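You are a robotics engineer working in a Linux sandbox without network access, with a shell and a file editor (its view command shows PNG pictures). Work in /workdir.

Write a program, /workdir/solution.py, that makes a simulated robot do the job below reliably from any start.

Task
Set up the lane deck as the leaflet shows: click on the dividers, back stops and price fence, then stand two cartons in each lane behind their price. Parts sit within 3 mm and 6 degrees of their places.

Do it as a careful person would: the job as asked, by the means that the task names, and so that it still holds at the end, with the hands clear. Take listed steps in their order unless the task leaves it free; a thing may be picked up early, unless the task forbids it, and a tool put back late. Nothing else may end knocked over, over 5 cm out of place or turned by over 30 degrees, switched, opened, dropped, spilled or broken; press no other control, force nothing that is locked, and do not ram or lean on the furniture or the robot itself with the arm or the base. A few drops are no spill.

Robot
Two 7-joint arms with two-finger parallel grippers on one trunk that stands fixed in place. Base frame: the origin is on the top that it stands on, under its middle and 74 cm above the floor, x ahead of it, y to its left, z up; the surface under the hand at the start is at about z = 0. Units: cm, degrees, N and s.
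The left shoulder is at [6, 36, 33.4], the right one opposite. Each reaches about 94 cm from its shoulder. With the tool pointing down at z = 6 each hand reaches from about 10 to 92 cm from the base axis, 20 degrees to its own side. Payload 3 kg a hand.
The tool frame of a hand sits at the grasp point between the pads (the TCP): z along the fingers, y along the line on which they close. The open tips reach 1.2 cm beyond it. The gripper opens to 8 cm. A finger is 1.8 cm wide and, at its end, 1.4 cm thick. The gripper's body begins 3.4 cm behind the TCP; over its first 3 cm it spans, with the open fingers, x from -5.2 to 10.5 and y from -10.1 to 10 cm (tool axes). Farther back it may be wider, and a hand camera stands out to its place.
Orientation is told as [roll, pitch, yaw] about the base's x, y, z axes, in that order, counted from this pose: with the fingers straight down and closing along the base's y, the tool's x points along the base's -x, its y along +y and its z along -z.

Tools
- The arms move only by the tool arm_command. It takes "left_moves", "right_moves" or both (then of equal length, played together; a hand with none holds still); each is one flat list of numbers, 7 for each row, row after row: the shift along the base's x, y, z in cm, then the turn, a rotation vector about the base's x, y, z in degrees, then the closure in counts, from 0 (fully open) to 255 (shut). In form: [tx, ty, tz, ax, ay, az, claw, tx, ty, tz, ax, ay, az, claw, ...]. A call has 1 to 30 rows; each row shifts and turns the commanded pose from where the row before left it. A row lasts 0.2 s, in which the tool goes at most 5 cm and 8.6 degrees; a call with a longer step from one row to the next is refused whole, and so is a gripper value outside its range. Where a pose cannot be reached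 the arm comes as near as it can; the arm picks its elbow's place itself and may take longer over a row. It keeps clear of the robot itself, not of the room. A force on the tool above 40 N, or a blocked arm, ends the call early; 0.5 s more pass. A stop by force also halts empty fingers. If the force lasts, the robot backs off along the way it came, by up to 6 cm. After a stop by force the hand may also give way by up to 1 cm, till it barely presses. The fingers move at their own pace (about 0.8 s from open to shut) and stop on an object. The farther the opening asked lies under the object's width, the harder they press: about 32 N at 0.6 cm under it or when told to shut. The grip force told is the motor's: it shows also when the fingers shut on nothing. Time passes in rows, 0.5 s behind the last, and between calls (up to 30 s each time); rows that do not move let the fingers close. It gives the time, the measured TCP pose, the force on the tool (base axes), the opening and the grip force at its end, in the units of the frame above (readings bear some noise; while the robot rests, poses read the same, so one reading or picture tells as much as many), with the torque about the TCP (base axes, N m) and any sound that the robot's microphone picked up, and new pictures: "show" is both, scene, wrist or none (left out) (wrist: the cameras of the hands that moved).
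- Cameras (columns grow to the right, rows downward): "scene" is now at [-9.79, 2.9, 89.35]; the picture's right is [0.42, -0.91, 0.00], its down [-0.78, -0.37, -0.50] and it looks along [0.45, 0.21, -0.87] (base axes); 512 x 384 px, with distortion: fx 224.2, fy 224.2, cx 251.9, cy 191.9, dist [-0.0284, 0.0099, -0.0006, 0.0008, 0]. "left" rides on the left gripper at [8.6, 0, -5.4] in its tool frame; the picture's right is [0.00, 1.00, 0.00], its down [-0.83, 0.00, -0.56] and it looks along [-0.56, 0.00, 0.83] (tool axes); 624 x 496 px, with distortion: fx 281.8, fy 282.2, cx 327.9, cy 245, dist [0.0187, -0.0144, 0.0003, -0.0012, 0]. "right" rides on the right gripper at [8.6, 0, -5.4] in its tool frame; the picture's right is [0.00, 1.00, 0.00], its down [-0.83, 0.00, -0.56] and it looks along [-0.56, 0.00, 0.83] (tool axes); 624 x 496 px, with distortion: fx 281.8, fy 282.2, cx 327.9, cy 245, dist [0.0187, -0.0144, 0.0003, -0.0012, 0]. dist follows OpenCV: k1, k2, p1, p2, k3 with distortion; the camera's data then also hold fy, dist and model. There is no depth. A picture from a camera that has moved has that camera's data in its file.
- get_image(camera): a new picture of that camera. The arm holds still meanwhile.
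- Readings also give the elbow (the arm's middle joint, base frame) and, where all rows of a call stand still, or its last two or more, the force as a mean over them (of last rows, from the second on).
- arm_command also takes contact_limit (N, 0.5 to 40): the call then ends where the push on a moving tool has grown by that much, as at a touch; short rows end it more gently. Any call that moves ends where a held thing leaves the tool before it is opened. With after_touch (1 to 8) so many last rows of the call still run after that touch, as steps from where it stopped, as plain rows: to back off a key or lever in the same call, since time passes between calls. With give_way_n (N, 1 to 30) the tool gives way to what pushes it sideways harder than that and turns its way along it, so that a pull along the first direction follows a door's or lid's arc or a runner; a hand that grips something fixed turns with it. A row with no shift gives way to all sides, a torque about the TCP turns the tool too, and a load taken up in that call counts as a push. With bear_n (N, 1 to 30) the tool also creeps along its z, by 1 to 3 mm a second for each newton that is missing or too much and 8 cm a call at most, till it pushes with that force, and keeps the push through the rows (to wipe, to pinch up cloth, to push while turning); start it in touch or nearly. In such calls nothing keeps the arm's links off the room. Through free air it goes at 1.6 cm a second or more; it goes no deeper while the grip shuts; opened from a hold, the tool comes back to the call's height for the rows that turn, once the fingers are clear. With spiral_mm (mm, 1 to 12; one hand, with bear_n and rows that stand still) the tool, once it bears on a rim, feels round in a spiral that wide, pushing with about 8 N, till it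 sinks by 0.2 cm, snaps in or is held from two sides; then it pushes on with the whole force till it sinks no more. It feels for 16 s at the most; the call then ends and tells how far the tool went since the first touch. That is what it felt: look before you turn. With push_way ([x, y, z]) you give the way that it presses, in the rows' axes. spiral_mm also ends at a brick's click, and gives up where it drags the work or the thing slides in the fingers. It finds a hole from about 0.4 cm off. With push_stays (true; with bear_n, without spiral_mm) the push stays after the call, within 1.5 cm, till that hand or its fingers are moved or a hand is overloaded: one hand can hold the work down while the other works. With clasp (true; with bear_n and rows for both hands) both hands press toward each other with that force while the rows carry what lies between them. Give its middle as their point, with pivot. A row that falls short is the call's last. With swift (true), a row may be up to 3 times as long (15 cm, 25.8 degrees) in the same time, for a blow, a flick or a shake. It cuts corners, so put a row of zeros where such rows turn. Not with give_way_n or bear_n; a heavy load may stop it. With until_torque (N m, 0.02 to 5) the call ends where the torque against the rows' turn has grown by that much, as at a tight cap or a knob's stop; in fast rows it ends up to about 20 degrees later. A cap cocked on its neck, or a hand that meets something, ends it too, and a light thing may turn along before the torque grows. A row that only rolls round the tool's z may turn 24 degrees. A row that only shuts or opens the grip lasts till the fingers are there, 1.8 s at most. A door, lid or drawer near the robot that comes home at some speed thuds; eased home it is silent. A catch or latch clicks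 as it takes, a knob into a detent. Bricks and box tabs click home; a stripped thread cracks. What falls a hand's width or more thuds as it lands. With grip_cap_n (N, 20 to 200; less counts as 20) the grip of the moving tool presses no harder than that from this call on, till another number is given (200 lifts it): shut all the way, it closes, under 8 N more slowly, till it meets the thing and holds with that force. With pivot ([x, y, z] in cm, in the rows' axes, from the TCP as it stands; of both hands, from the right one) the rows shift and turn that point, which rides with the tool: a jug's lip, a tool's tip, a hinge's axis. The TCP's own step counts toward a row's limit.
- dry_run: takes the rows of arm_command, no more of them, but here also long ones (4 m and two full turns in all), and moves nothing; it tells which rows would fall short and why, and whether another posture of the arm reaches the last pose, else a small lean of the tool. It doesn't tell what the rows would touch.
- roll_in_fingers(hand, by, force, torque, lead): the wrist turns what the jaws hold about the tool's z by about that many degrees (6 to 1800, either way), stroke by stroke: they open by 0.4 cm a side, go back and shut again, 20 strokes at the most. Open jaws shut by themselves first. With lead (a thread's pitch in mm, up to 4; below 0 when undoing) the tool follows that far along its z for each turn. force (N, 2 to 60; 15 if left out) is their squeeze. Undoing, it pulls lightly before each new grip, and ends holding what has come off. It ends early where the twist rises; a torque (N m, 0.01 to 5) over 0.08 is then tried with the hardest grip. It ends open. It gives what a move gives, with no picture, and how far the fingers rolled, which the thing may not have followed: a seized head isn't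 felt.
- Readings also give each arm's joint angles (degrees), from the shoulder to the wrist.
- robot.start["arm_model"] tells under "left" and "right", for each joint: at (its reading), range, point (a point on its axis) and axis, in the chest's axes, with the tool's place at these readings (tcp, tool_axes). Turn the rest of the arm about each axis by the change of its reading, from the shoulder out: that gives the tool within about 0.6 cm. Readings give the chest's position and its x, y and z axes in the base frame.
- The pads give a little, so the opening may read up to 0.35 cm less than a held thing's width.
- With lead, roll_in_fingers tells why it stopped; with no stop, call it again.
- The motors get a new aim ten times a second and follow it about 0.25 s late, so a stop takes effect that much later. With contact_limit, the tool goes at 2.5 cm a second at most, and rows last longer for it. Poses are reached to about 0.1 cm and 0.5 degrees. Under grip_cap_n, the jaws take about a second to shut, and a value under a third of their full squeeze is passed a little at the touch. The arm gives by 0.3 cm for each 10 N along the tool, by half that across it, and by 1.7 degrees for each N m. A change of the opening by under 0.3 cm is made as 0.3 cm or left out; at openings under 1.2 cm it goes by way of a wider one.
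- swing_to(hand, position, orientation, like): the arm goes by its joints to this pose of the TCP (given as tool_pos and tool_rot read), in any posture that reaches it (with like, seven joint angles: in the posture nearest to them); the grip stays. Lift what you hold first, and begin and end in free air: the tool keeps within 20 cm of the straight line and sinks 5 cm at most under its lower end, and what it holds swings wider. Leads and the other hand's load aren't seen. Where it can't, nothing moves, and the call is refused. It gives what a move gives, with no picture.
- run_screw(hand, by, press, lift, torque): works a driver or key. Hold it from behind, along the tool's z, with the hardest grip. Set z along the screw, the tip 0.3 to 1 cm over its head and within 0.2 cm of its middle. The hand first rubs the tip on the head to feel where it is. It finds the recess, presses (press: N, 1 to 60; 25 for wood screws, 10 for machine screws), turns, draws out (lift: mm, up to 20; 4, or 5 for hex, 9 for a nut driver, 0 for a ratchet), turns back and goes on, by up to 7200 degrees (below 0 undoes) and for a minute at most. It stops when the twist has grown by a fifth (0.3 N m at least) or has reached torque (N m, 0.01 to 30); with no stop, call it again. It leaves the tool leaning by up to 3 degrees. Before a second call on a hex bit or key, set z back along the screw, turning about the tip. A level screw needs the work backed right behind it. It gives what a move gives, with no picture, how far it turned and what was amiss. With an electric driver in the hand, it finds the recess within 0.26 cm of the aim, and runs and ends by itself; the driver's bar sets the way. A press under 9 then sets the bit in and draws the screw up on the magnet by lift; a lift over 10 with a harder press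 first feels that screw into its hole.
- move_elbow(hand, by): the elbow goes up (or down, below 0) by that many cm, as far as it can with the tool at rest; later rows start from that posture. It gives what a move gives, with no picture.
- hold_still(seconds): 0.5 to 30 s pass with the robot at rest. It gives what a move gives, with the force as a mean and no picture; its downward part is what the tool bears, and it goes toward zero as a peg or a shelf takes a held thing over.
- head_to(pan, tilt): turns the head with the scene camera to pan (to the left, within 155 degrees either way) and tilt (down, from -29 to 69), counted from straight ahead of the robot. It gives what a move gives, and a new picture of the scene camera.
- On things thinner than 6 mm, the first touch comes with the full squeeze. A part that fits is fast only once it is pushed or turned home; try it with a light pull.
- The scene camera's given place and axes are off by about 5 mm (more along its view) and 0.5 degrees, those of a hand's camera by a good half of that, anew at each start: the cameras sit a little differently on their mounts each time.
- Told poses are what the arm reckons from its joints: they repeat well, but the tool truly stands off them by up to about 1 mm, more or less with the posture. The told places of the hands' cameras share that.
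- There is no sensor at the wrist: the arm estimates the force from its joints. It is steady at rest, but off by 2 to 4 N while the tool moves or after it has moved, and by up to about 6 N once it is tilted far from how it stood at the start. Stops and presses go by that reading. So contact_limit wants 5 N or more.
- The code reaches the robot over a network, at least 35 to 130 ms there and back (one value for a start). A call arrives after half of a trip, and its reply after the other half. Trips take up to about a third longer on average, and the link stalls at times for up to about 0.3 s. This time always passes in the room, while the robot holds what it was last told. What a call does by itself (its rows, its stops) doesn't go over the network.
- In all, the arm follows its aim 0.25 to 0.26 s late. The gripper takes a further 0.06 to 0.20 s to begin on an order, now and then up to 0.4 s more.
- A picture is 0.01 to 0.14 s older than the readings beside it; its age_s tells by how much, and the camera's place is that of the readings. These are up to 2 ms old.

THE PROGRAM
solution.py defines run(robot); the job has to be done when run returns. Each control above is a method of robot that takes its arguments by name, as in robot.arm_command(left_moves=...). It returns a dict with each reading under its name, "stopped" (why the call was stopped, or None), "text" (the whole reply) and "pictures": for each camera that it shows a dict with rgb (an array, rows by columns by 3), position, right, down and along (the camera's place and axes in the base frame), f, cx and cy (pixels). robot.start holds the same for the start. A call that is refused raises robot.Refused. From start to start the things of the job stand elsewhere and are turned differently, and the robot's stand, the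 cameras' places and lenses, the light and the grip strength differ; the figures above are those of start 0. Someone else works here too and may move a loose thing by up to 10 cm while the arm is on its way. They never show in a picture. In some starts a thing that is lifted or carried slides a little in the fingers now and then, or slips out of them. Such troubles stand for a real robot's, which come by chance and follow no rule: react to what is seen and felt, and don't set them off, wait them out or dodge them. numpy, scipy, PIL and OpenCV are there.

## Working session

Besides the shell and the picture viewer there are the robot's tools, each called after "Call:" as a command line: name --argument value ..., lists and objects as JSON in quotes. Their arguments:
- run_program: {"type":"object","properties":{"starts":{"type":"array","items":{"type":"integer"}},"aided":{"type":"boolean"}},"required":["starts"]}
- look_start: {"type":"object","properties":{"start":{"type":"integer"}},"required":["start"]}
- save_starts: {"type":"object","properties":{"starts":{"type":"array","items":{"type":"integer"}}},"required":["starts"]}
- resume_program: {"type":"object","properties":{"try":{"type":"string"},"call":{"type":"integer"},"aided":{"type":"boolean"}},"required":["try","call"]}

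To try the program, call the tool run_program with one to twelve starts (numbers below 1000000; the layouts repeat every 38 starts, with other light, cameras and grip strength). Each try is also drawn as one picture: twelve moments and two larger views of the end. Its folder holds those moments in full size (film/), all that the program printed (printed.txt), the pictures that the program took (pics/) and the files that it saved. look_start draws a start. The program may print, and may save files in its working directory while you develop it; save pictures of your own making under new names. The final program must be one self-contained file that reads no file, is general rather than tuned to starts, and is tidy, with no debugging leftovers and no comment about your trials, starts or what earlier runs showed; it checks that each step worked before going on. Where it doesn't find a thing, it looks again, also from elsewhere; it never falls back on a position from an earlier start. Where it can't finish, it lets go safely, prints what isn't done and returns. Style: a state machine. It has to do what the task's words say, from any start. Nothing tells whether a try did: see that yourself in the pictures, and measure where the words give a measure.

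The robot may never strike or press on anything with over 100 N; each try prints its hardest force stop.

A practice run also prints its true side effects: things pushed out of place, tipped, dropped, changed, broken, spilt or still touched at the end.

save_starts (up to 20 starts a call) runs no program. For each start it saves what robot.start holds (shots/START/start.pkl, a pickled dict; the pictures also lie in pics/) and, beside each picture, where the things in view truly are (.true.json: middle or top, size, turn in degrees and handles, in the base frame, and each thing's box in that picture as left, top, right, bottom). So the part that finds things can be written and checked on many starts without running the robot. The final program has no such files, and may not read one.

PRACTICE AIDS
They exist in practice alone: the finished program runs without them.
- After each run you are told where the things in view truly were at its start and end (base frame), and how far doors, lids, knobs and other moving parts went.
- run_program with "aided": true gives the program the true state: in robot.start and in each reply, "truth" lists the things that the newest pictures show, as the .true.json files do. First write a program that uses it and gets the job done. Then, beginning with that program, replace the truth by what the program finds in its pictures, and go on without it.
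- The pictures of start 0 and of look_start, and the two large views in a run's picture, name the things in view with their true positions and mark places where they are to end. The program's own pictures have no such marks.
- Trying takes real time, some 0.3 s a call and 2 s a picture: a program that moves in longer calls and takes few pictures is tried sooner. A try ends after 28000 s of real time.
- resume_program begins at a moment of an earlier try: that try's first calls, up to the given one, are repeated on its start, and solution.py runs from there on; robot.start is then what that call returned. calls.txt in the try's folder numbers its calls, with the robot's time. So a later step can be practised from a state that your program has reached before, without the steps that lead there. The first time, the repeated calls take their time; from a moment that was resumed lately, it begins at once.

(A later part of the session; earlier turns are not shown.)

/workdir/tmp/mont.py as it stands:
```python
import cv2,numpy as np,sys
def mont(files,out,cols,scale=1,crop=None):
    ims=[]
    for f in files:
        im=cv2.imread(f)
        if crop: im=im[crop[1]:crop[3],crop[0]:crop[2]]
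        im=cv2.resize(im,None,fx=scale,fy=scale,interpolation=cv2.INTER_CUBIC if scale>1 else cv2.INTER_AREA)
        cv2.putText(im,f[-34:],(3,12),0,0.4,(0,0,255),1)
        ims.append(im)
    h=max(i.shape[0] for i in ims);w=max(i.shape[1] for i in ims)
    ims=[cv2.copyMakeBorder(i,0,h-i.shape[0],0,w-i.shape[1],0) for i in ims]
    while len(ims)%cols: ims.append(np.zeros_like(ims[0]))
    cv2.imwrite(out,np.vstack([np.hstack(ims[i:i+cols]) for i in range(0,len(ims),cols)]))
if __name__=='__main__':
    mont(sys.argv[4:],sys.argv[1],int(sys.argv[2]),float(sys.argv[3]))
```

```bash
cd /workdir; cd $(ls -d runs/*start1 | tail -1); pwd; cat printed.txt | cut -c1-900; python3 ../../tmp/mont.py ../../tmp/m.png 2 1.4 hand_?.png shut.png
```

```text
/workdir/runs/005_start1
hand_a [38.  16.6 34. ] [38.02, 16.45, 34.03] [0.1, -45.3, -90.0] [54.3, -47.2, -36.9, 162.7, 23.1, 40.7, -82.7]
hand_b [38.  11.6 28.4] [38.06, 11.7, 28.31] [-0.1, -54.8, -90.2] [77.3, -44.5, -54.5, 165.4, 38.9, 22.5, -100.0]
hand_c [38.  11.6 28.4] [37.96, 11.6, 28.42] [0.1, -55.2, -89.8] [77.6, -45.1, -54.4, 165.8, 39.4, 21.4, -100.0]
hand_d [38.  21.1 34.7] [38.02, 21.15, 34.57] [-0.1, -49.9, -90.0] [48.0, -52.2, -41.7, 163.3, 22.0, 47.5, -88.2]
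hand_e [38.   7.6 27.3] [38.12, 7.63, 27.3] [0.3, -54.9, -90.2] [91.6, -42.6, -60.0, 162.7, 45.5, 14.0, -103.1]
0 7.99 0.1
40 6.7 0.0
80 5.51 0.2
120 4.19 0.1
160 3.0 0.2
200 1.72 0.0
230 0.79 0.1
245 0.4 0.0
255 0.0 28.8
leaf_a [57.3  6.  13.3] [57.32, 6.05, 13.31] [0.0, -11.8, 0.2] [39.1, 31.0, 1.0, 108.4, -15.1, 32.4, 51.9]
leaf_b [57.3 13.  13.3] [57.25, 13.03, 13.32] [0.0, -12.1, -0.3] [43.7, 38.0, 1.3, 96.0, -15.1, 38.5, 56.3]
leaf_c [58.  -9.  12.6] [58.03, -9.04, 12.6] [0.4, -12.0, 0.0] [27.6, 21.3, -0.4, 127.2, -13.9, 21.2, 39.8]
deck_0 [35.1 -3.  16.7] [35.15, -2.92, 16.81] [0.2, 34.1, 0.3] [33.5, 11.2, 7.0, 129.5, 21.8, 67.9, 27.0]
deck_1 [31.1 -2.8 17.2] [31.07, -2.87, 17.18] [-0.2, 20.1, 59.9] [39.6, 3.2, 14.1, 138.4, -3.5, 58.5, -3.7]
deck_2 [31.1 -3.2 17.2] [31.08, -3.17, 17.16] [0.0, 19.9, -60.6] [36.3, -7.1, 14.1, 155.2, 41.9, 31.2, 74.9]
deck_3 [31.  -6.7 13.8] [31.08, -6.78, 13.87] [-0.2, 0.1, 90.4] [37.9, -4.9, 12.0, 159.0, 1.8, 25.7, -42.2]
deck_4 [ 32.  -10.    8.8] [32.02, -10.05, 8.83] [0.2, 10.1, -0.4] [33.1, 4.6, 10.8, 156.8, 14.2, 26.5, 31.2]
deck_5 [32.   5.   8.8] [32.08, 5.04, 8.77] [-0.1, 10.1, 0.2] [46.2, 18.2, 9.6, 135.6, 9.8, 32.7, 46.8]
deck_6 [28.3 -3.   6.4] [28.23, -3.06, 6.44] [0.0, -0.4, 0.1] [53.1, 11.5, 2.3, 155.8, -3.4, 12.5, 58.5]
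deck_7 [31.   0.7 13.8] [31.0, 0.7, 13.94] [0.1, 0.3, -90.4] [138.1, 21.2, -77.8, 146.2, 38.2, 35.0, 118.9]
{'stopped': None, 'text': 'right hand would fall short: row 1 (row 1: joint 1 at its end (1 is at the shoulder); short by 18.4 cm and 57.0 degrees; no clear posture reaches the last pose from here; it does with the tool turned by [-30.0, 0.0, 0.0] degrees about the base axes)', 'right hand would fall short': 'row 1 (row 1: joint 1 at its end (1 is at the shoulder); short by 18.4 cm and 57.0 degrees; no clear posture reaches the last pose from here; it does with the tool turned by [-30.0, 0.0, 0.0] degrees about the base axes)', 'truth': [{'name': 'rose soap carton', 'centre': [42.0, -27.7, 4.3], 'size': [5.5, 2.8, 8.5], 'yaw': -7.0, 'tilt': 0, 'foot_top_z': [0.0, 8.5]}, {'name': 'rose soap carton', 'centre': [41.7, -37.0, 4.3], 'size': [5.5, 2.8, 8.5], 'yaw': -8.0, 'tilt': 0, 'foot_top_z': [0.0, 8.5]}, {'name': 'air freshener carton', 'centre': [24.4, -26.4, 3.9], 'size': [5.5, 3.2, 7.8]
time: 67.2
left_tool_pos: [39.97, 35.05, 29.98]
left_tool_rot: [-0.3, 0.0, 0.0]
left_ft_force: [0.5, 1.1, 0.7]
left_ft_torque: [-0.09, 0.07, -0.02]
left_gripper_width: 7.99
left_grip_force: 0.1
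left_joint angles: [-1.5, -35.9, 3.0, 157.6, 2.4, 58.3, -0.4]
left_elbow: [-5.88, 35.31, 63.79]
right_tool_pos: [31.0, 0.7, 13.94]
right_tool_rot: [0.1, 0.3, -90.4]
right_ft_force: [-1.8, -1.6, -0.3]
right_ft_torque: [-0.1, -0.25, -0.14]
right_gripper_width: 7.99
right_grip_force: 0.0
right_joint angles: [138.1, 21.2, -77.8, 146.2, 38.2, 35.0, 118.9]
right_elbow: [1.61, -21.31, 62.2]
right joints allow a turn about the tool's z of: [10.0, -350.0]
chest position: [-0.0, 0.01, 33.41]
chest axes: [[1.0, 0.0, 0.0001], [0.0, 1.0, 0.0], [-0.0001, 0.0, 1.0]]
head pan, tilt: [10.9, 63.6]
```

View /workdir/tmp/m.png

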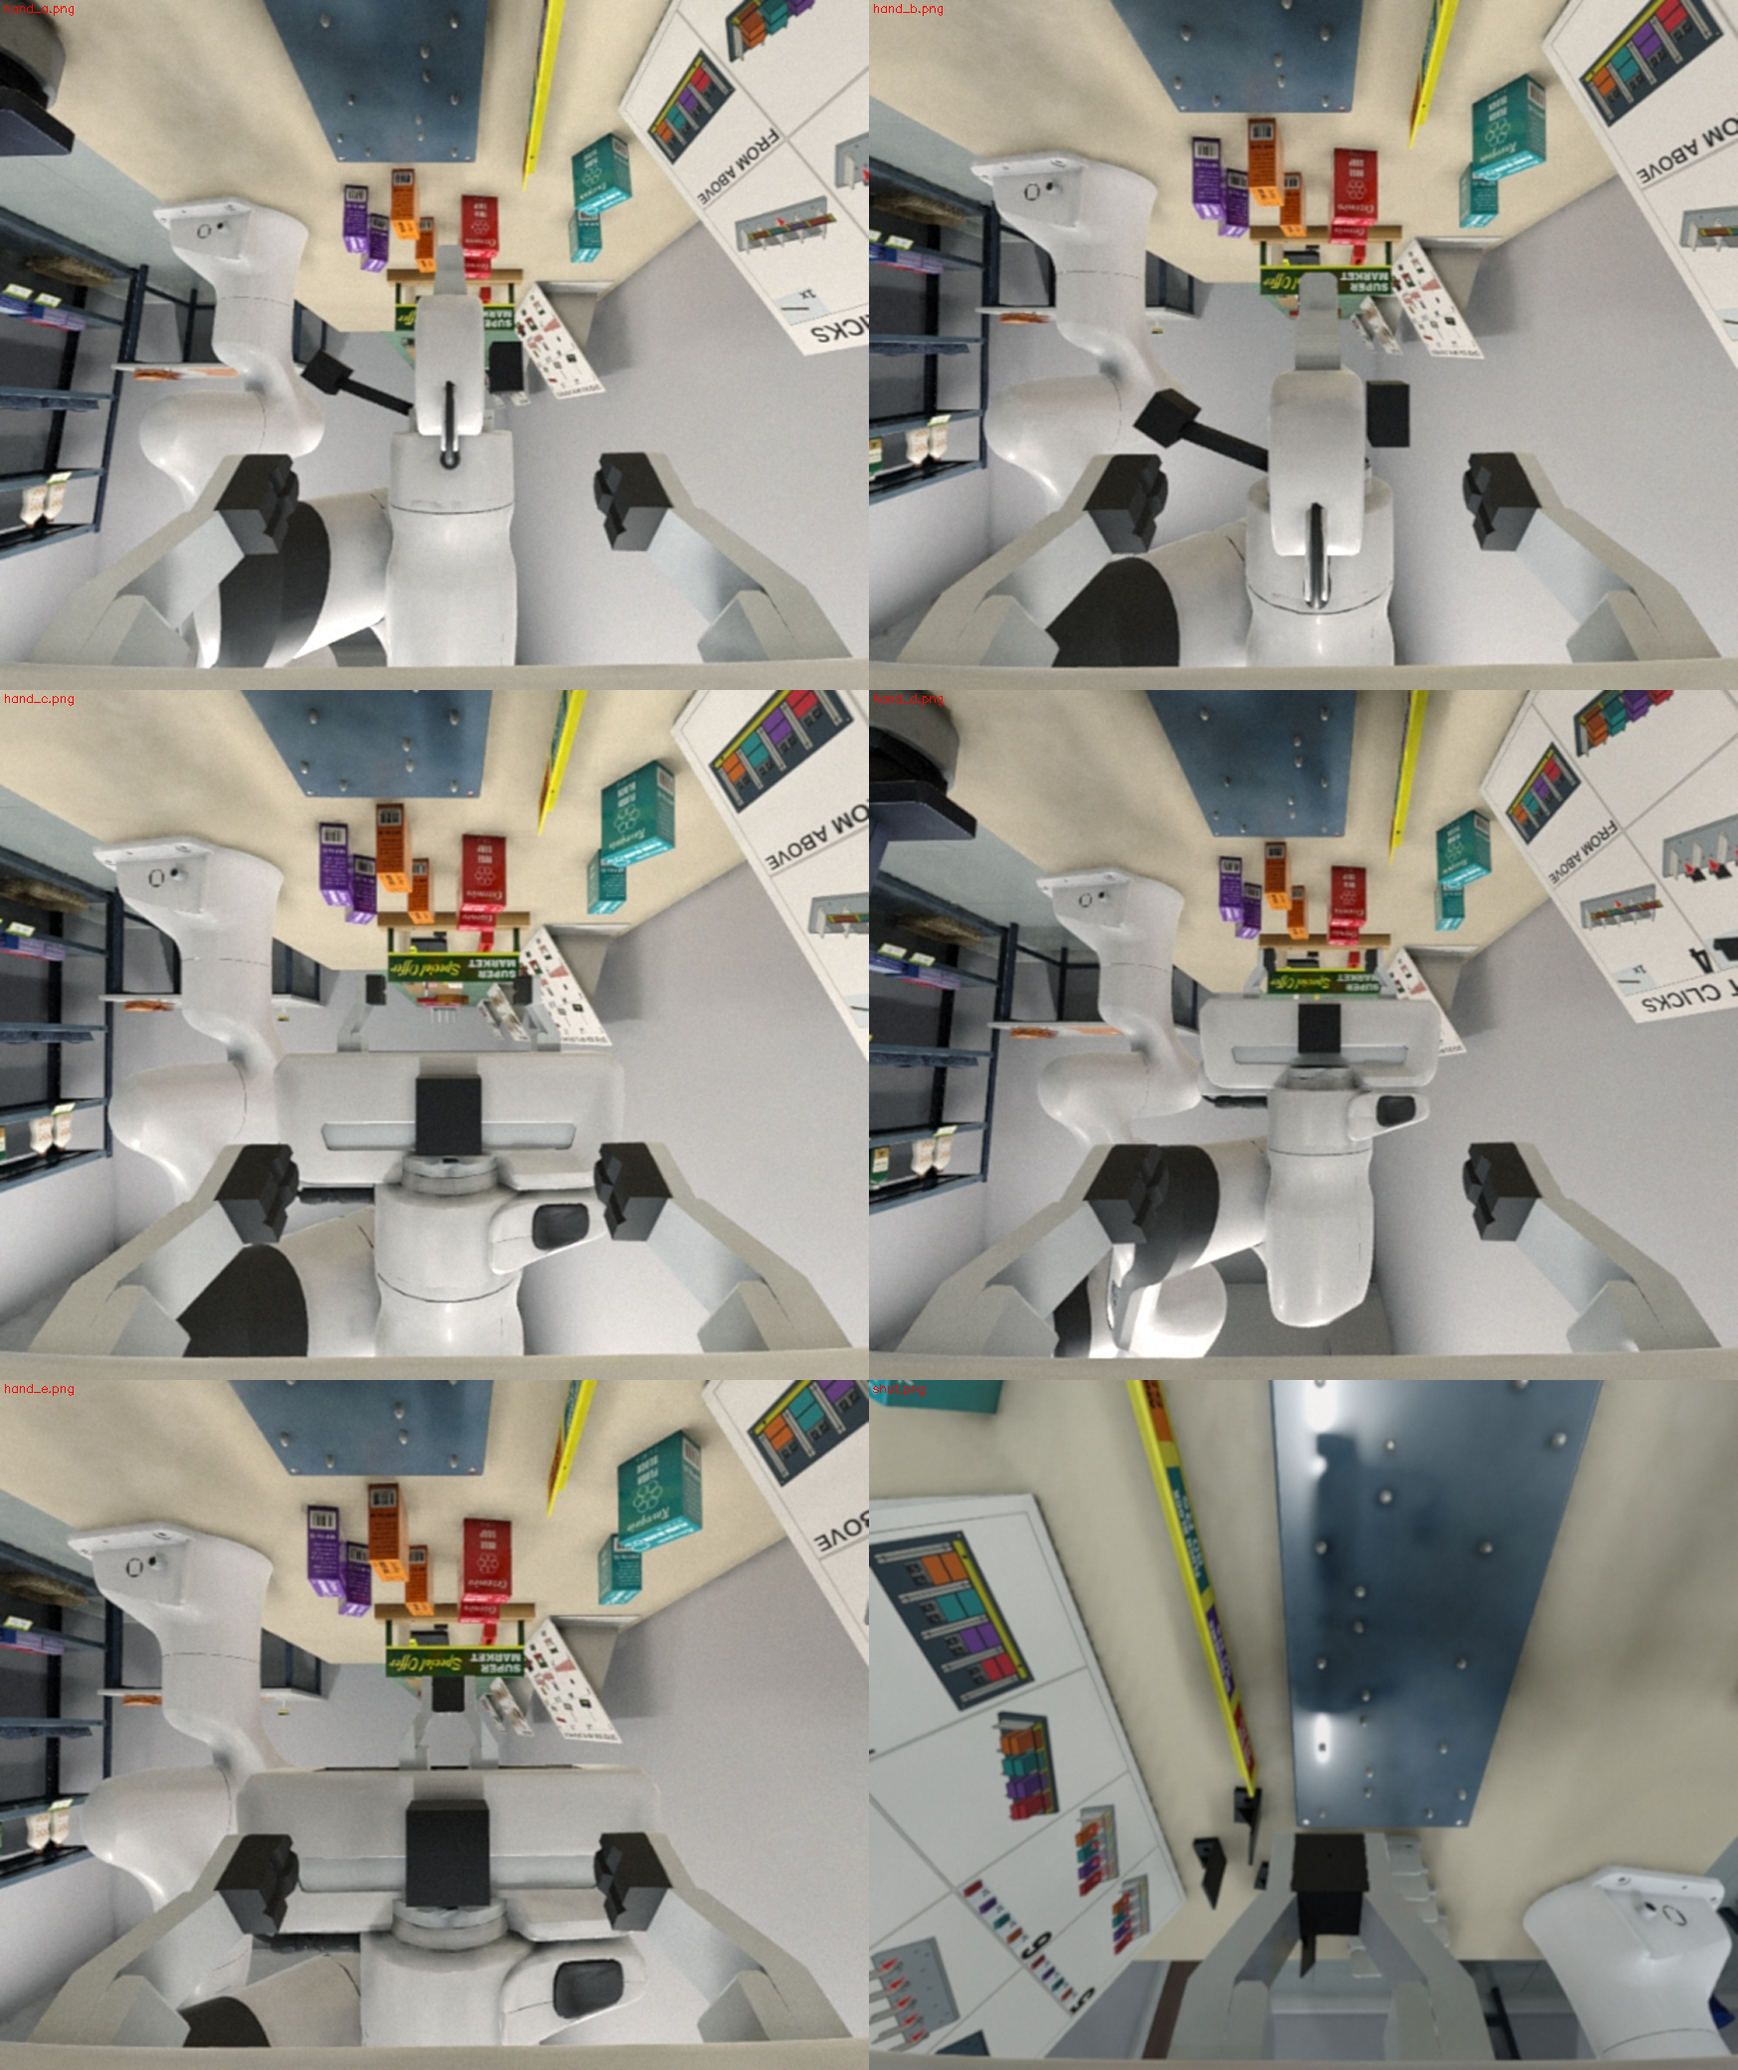

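```bash
cd /workdir; mkdir -p dev; cat > dev/util.py <<'E'
import numpy as np, cv2, pickle, json
from scipy.spatial.transform import Rotation as Rot
np.set_printoptions(suppress=True,linewidth=200,precision=3)
R0=np.diag([-1.,1,-1])
def Rtool(rpy): return Rot.from_euler('xyz',rpy,degrees=True).as_matrix()@R0
def camR(p):
    M=np.array([p['right'],p['down'],p['along']],float).T
    u,_,v=np.linalg.svd(M); return u@v
def proj(p,X,R=None,c=None):
    R=camR(p) if R is None else R; c=np.array(p['position']) if c is None else c
    Y=(np.asarray(X,float)-c)@R; x=Y[...,0]/Y[...,2]; y=Y[...,1]/Y[...,2]
    k1,k2,p1,p2,k3=p['dist']; r2=x*x+y*y; g=1+k1*r2+k2*r2*r2
    return np.stack([p['f']*(x*g+2*p1*x*y+p2*(r2+2*x*x))+p['cx'],p['fy']*(y*g+p1*(r2+2*y*y)+2*p2*x*y)+p['cy']],-1)
def ray(p,uv,R=None):
    R=camR(p) if R is None else R
    K=np.array([[p['f'],0,p['cx']],[0,p['fy'],p['cy']],[0,0,1]])
    n=cv2.undistortPoints(np.asarray(uv,float).reshape(-1,1,2),K,np.array(p['dist'],float)).reshape(-1,2)
    return np.c_[n,np.ones(len(n))]@R.T
def onz(p,uv,z,R=None,c=None):
    d=ray(p,uv,R); c=np.array(p['position']) if c is None else c
    return c+d*((z-c[2])/d[:,2])[:,None]
def ortho(p,O,ex,ey,xr,yr,s,R=None,c=None):
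    a,b=np.meshgrid(np.arange(xr[0],xr[1],1/s),np.arange(yr[0],yr[1],1/s))
    uv=proj(p,np.array(O)+a[...,None]*np.array(ex)+b[...,None]*np.array(ey),R,c).astype(np.float32)
    return cv2.remap(p['rgb'],uv[...,0],uv[...,1],cv2.INTER_CUBIC)[:,:,::-1].copy()
def grid(im,xr,yr,s,step=1):
    for x in np.arange(np.ceil(xr[0]),xr[1],step):
        u=int(round((x-xr[0])*s)); im[::4,u]=(0,255,255) if x else (0,0,255); cv2.putText(im,'%g'%x,(u+1,10),0,.35,(255,0,255))
    for y in np.arange(np.ceil(yr[0]),yr[1],step):
        v=int(round((y-yr[0])*s)); im[v,::4]=(0,255,255) if y else (0,0,255); cv2.putText(im,'%g'%y,(0,v-1),0,.35,(255,0,255))
    return im
def L(f): return pickle.load(open(f,'rb'))
E
cat > tmp/a.py <<'E'
import sys; sys.path.insert(0,'dev')
from util import *
d='runs/005_start1/'
ims=[]
for n,ax,off in (('hand_b',0,0),('hand_c',1,0),('hand_e',1,0)):
    p=L(d+n+'.pkl')['pic']; r=L(d+n+'_r.pkl'); R=Rtool(r['right_tool_rot']); t=np.array(r['right_tool_pos'])
    print((p['position']-t)@R)
    xr,yr=((-8,13),(-16,3)) if n!='hand_e' else ((-5,5),(-7,2.5))
    s=42 if n!='hand_e' else 84
    ims.append(grid(ortho(p,t,R[:,ax],R[:,2],xr,yr,s),xr,yr,s))
h=min(i.shape[0] for i in ims)
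cv2.imwrite('tmp/m.png',np.hstack([i[:h] for i in ims]))
ims=[cv2.rotate(cv2.imread(d+n+'.png'),cv2.ROTATE_180) for n in ('leaf_a','leaf_b','leaf_c')]
cv2.imwrite('tmp/m2.png',np.vstack([cv2.resize(i[200:440],None,fx=2.6,fy=2.6,interpolation=cv2.INTER_CUBIC) for i in ims]))
E
python3 tmp/a.py
```

```text
[-0.15 24.18 -2.31]
[-23.93    0.038  -2.36 ]
[-20.02   -0.096  -1.27 ]
```

View /workdir/tmp/m.png

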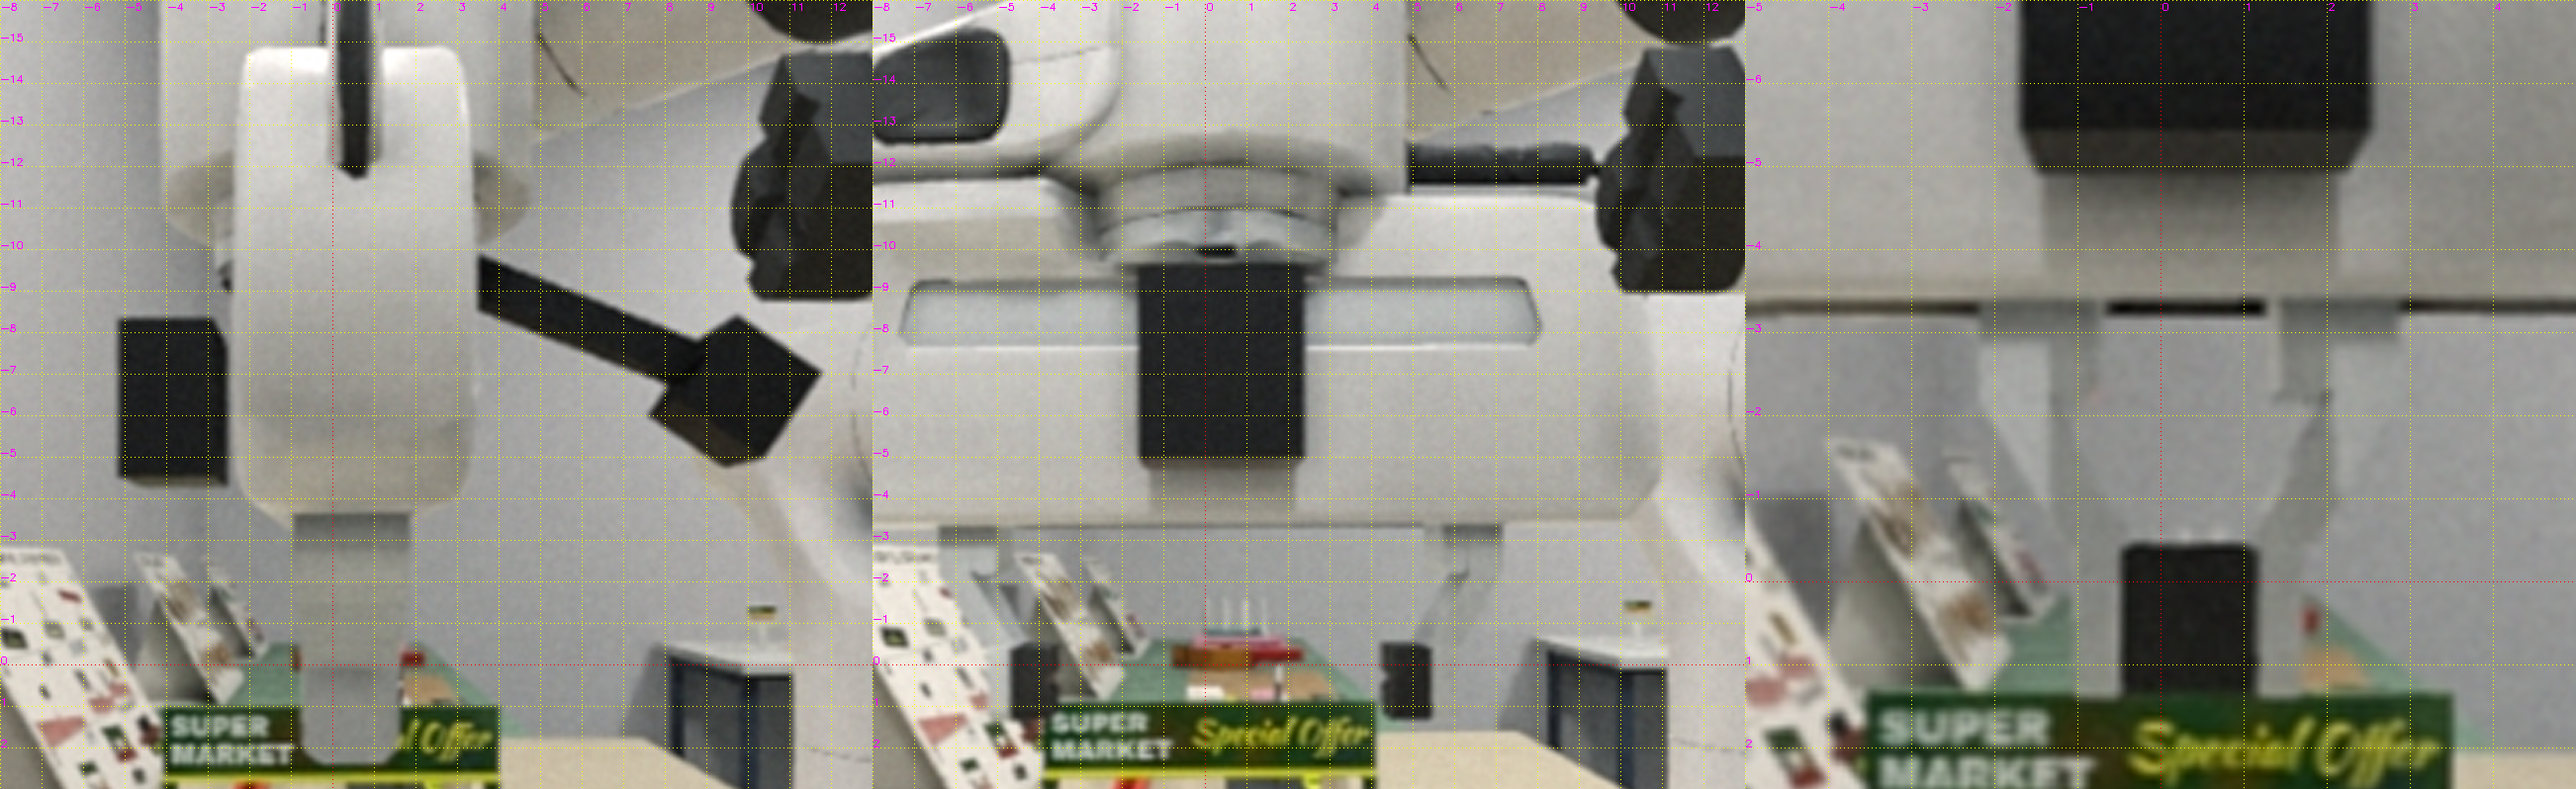

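View /workdir/tmp/m2.png

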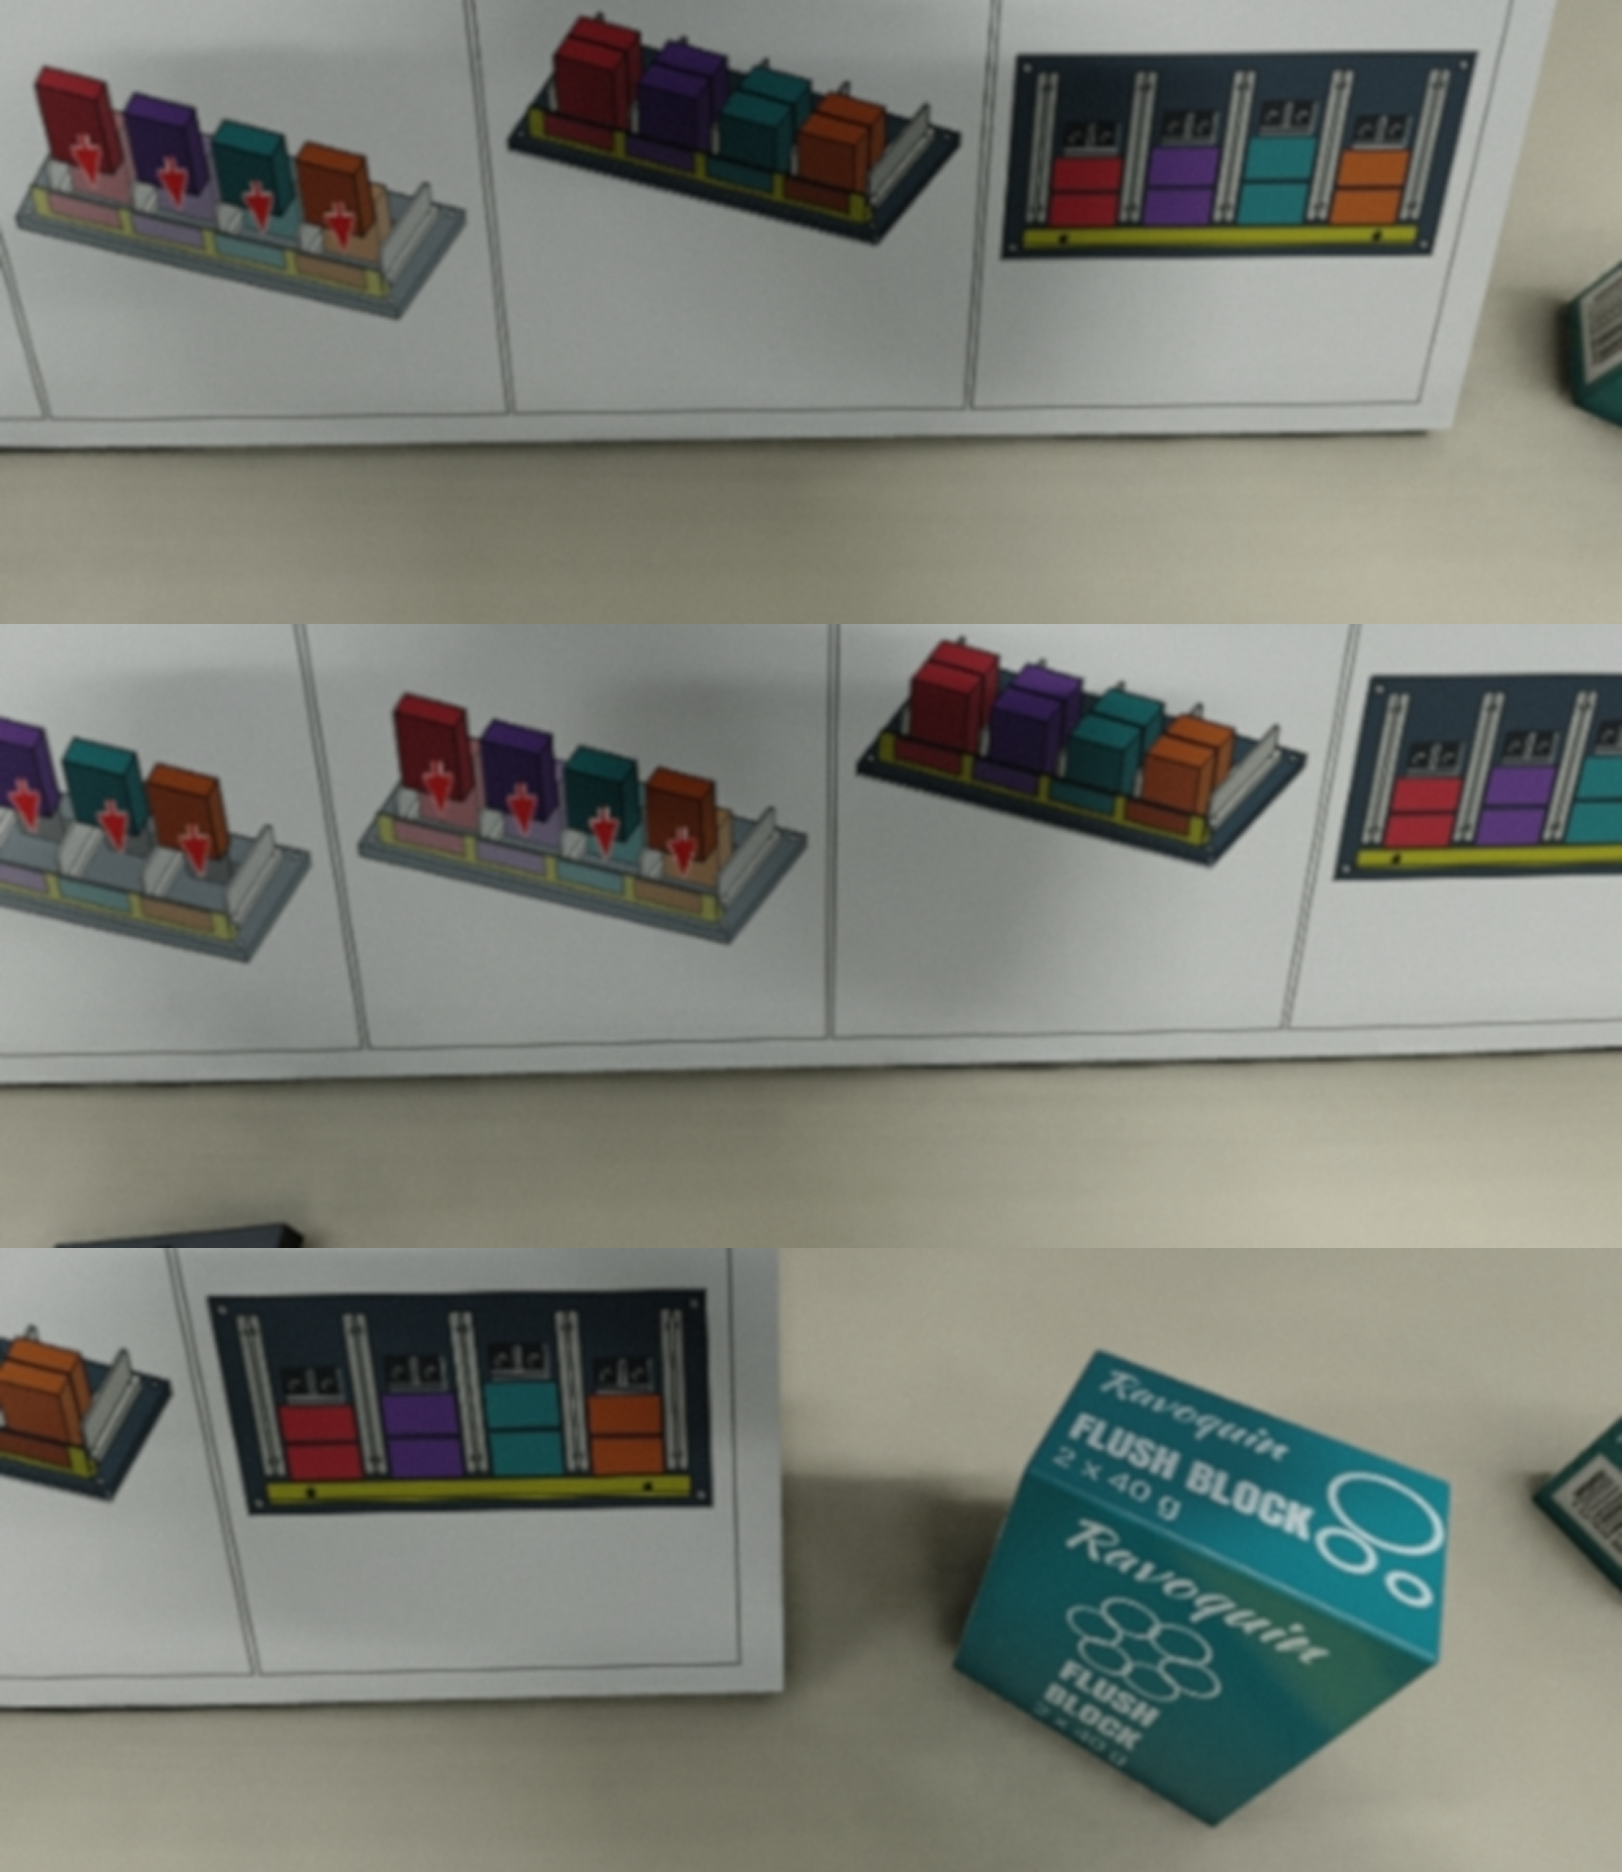

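```bash
cd /workdir; cat > tmp/a.py <<'E'
import sys; sys.path.insert(0,'dev')
from util import *
d='runs/005_start1/'
p=L(d+'deck_0.pkl')['pic']
xr,yr=(-22,21),(-43,-20); s=36
im=grid(ortho(p,[0,0,1.3],[0,-1,0],[-1,0,0],xr,yr,s),xr,yr,s)
p=L(d+'deck_6.pkl')['pic']['rgb'][:,:,::-1]
cv2.imwrite('tmp/m.png',im)
cv2.imwrite('tmp/m2.png',cv2.resize(p[130:400,100:624],None,fx=3,fy=3,interpolation=cv2.INTER_CUBIC))
E
python3 tmp/a.py
```

```text
(no output)
```

View /workdir/tmp/m.png

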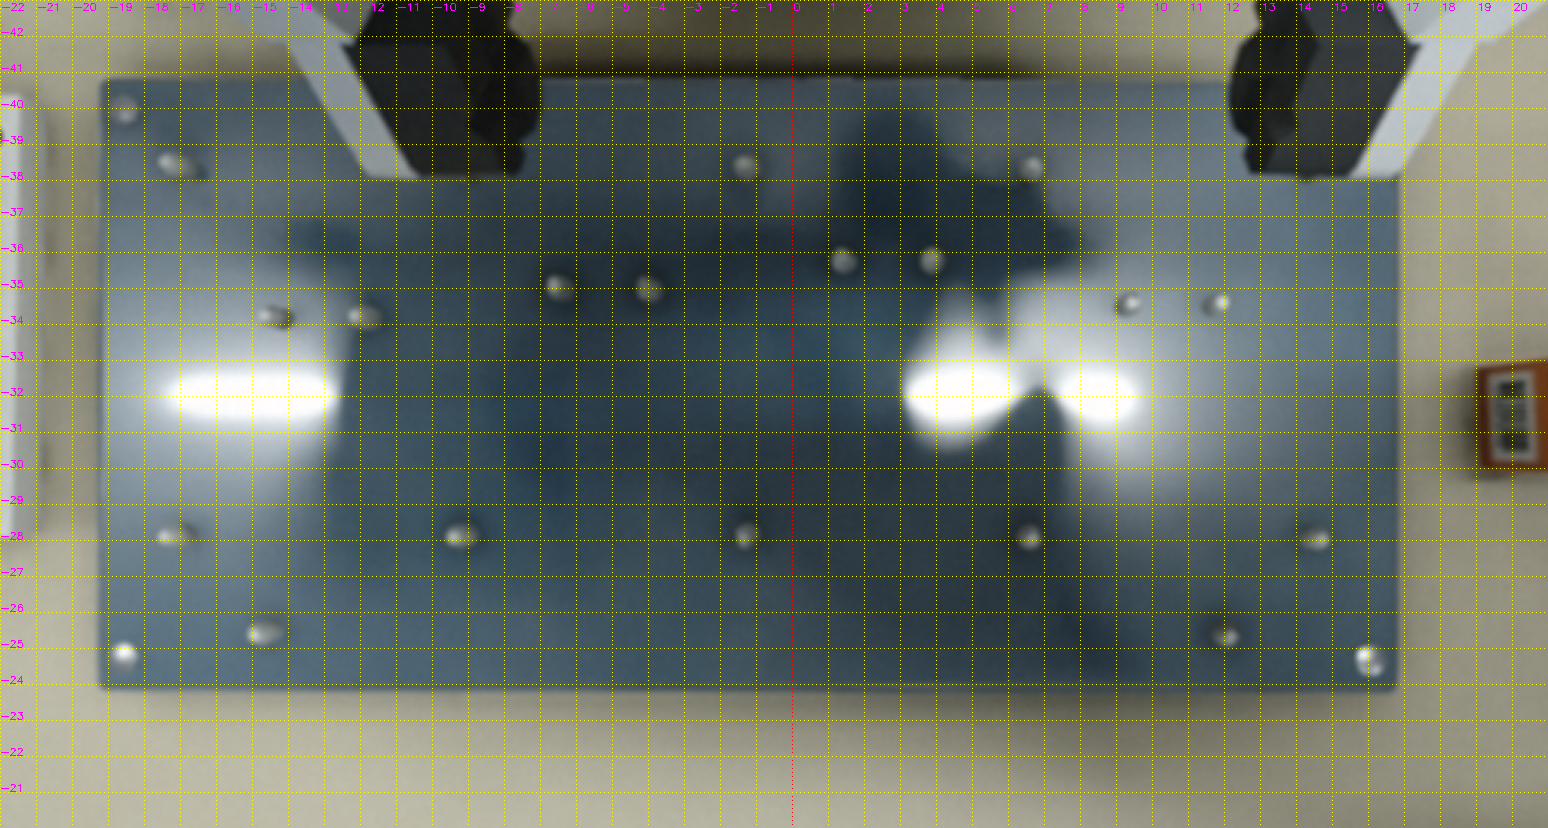

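View /workdir/tmp/m2.png

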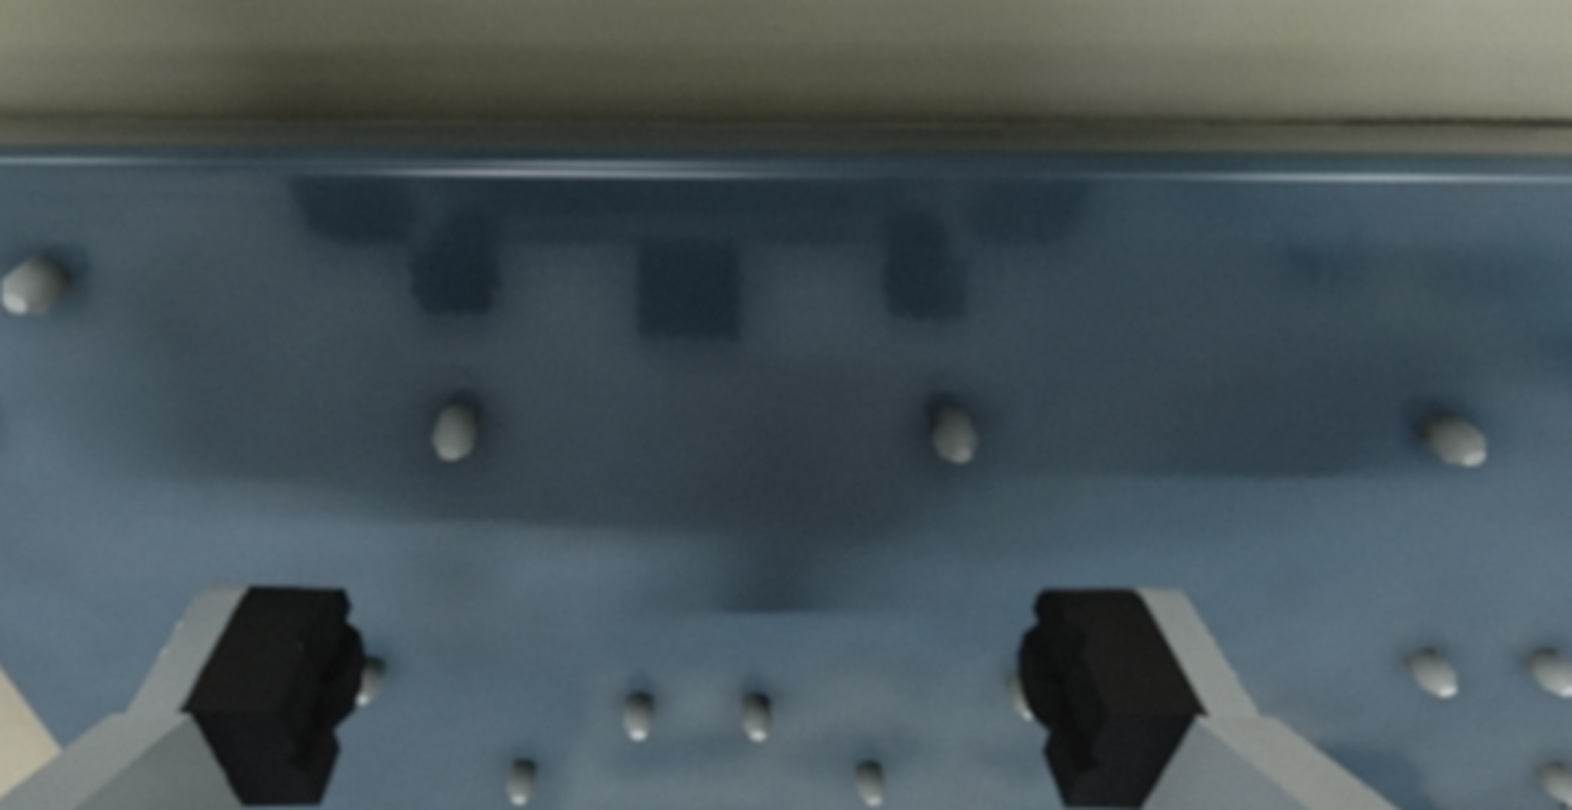

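```bash
cd /workdir; cat > tmp/ba.py <<'E'
import sys; sys.path.insert(0,'dev')
from util import *
from scipy.optimize import least_squares
import glob
fs=sorted(glob.glob('runs/005_start1/deck_?.pkl'))+sorted(glob.glob('runs/004_start1/deck_?.pkl'))+['runs/004_start1/fence_a.pkl','runs/004_start1/cart_a.pkl','runs/004_start1/cart_b.pkl']
P=[L(f)['pic'] for f in fs]
S=[(25.4,14.5),(25.3,-11.9)]+[(x,y) for x in (28.1,38.35) for y in (17,9.1,1.3,-6.55,-14.4)]+[(34.2,14.2),(34.2,11.8),(35,6.4),(35,4),(35.8,-1.4),(35.8,-3.85),(34.55,-9.3),(34.55,-11.7)]
S=np.array(S); z0=1.2
a=np.linspace(0,2*np.pi,16,endpoint=False)
def shape(r=.3,h1=.42,h2=.72,r2=.13): return np.vstack([np.c_[rr*np.cos(a),rr*np.sin(a),0*a+h] for rr,h in ((r,0),(r,h1),(r2,h2))])
def cam(p,d): R=camR(p); return R@Rot.from_rotvec(d[3:],degrees=True).as_matrix(), p['position']+R@d[:3]
def find(p,d,X,rad,sh):
    R,c=cam(p,d); im=p['rgb'].astype(np.float32); s=im[...,2]-im[...,0]
    uv=proj(p,X+sh,R,c); m=proj(p,X+[0,0,.3],R,c); 
    w=int(np.abs(uv-m).max()+4); u,v=np.round(m).astype(int)
    if min(u,v)<w+rad+1 or u>623-w-rad or v>495-w-rad: return None
    T=np.zeros(((2*w+1)*4,)*2,np.uint8); cv2.fillConvexPoly(T,cv2.convexHull(np.round(((uv-[u-w,v-w]+.5)*4-.5)*16).astype(np.int32)),255,shift=4)
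    T=cv2.GaussianBlur(cv2.resize(T,None,fx=.25,fy=.25,interpolation=cv2.INTER_AREA).astype(np.float32),(0,0),1)
    C=cv2.matchTemplate(-s[v-w-rad:v+w+rad+1,u-w-rad:u+w+rad+1],T,cv2.TM_CCOEFF_NORMED)
    j,i=np.unravel_index(C.argmax(),C.shape)
    if C.max()<.7 or min(i,j)==0 or max(i,j)==2*rad: return None
    f=lambda a,b,c:.5*(a-c)/(a-2*b+c)
    return m+[i-rad+f(*C[j,i-1:i+2]),j-rad+f(*C[j-1:j+2,i])],C.max()
d=np.zeros(6)
def solve(sh,rads):
  global d,S,z0
  for rad in rads:
    O=[(k,i,*o) for k,p in enumerate(P) for i in range(20) for o in [find(p,d,np.r_[S[i],z0],rad,sh)] if o]
    K=np.array([o[0] for o in O]); I=np.array([o[1] for o in O]); U=np.array([o[2] for o in O])
    def res(x):
        X=np.c_[x[7:47].reshape(20,2),np.full(20,x[6]+.3)]; e=x[47:].reshape(-1,6)
        return np.r_[np.concatenate([(proj(P[k],X[I[K==k]],*cam(P[k],x[:6]+e[k]))-U[K==k]).ravel() for k in range(len(P))]),(e*.25/[.03,.03,.03,.05,.05,.05]).ravel()]
    r=least_squares(res,np.r_[d,z0,S.ravel(),np.zeros(6*len(P))],loss='soft_l1',f_scale=.4); x=r.x; d=x[:6]; z0=x[6]; S=x[7:47].reshape(20,2)
    print(len(O),np.mean([o[3] for o in O]),d,z0,np.std(r.fun[:2*len(O)]),np.median(abs(r.fun[:2*len(O)])))
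  return x
x=solve(shape(),(9,5,3))
print(x[47:].reshape(-1,6))
c=S[2:12].mean(0); v=S[2]+S[7]-S[6]-S[11]; t=np.arctan2(-v[0],v[1]); print(c,np.degrees(t))
print((S-c)@np.array([[np.cos(t),-np.sin(t)],[np.sin(t),np.cos(t)]]))
pickle.dump((d,z0,c,t,fs,x[47:].reshape(-1,6)),open('tmp/cal1.pkl','wb'))
xr,yr=(-20,20),(-10,12); s=44
ex=np.array([np.sin(t),-np.cos(t),0]); ey=np.array([-np.cos(t),-np.sin(t),0])
ims=[ortho(P[k],np.r_[c,z0],ex,ey,xr,yr,s,*cam(P[k],d+x[47:].reshape(-1,6)[k])) for k in (1,8)]
cv2.imwrite('tmp/m.png',np.vstack([grid(i,xr,yr,s) for i in ims]))
E
python3 tmp/ba.py
```

```text
220 0.94556993 [-0.089  0.131  0.216 -0.115 -0.058 -0.135] 1.4248015109443504 0.21580160979842283 0.10985155436561911
221 0.9498961 [-0.091  0.132  0.221 -0.11  -0.058 -0.127] 1.423151674230181 0.23021656332025547 0.10765661601701026
221 0.9500073 [-0.091  0.133  0.22  -0.108 -0.059 -0.131] 1.4236476870909671 0.22783758261267573 0.10820146467682434
[[-0.001 -0.023 -0.001  0.02   0.011 -0.009]
 [ 0.01   0.001  0.    -0.025  0.024 -0.007]
 [ 0.009 -0.003  0.012 -0.     0.005 -0.009]
 [-0.011 -0.021 -0.031 -0.035 -0.003  0.008]
 [ 0.007  0.001  0.015 -0.002 -0.051 -0.008]
 [ 0.026 -0.002 -0.005 -0.049  0.     0.001]
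 [ 0.006  0.009  0.003  0.032 -0.003  0.018]
 [-0.045  0.001  0.007  0.004  0.003 -0.081]
 [-0.    -0.005  0.006 -0.014 -0.007  0.008]
 [ 0.002 -0.006  0.006  0.014  0.018 -0.007]
 [ 0.004  0.003 -0.005  0.018 -0.004  0.063]
 [-0.001  0.034 -0.01   0.02   0.028 -0.049]
 [-0.018 -0.012  0.001  0.019 -0.029 -0.004]
 [ 0.014  0.02  -0.002 -0.02   0.012  0.031]
 [-0.011  0.008 -0.     0.01  -0.01   0.031]]
[33.345  1.075] 0.01967236344421184
[[ -7.611  12.984]
 [ -7.607 -12.989]
 [ -5.006  15.41 ]
 [ -5.004   7.691]
 [ -5.001  -0.007]
 [ -5.001  -7.681]
 [ -4.998 -15.398]
 [  5.003  15.402]
 [  4.992   7.7  ]
 [  5.013  -0.001]
 [  5.007  -7.709]
 [  4.995 -15.408]
 [  0.896  12.76 ]
 [  0.899  10.347]
 [  1.702   5.053]
 [  1.706   2.655]
 [  2.518  -2.636]
 [  2.505  -5.044]
 [  1.3   -10.35 ]
 [  1.3   -12.751]]
```

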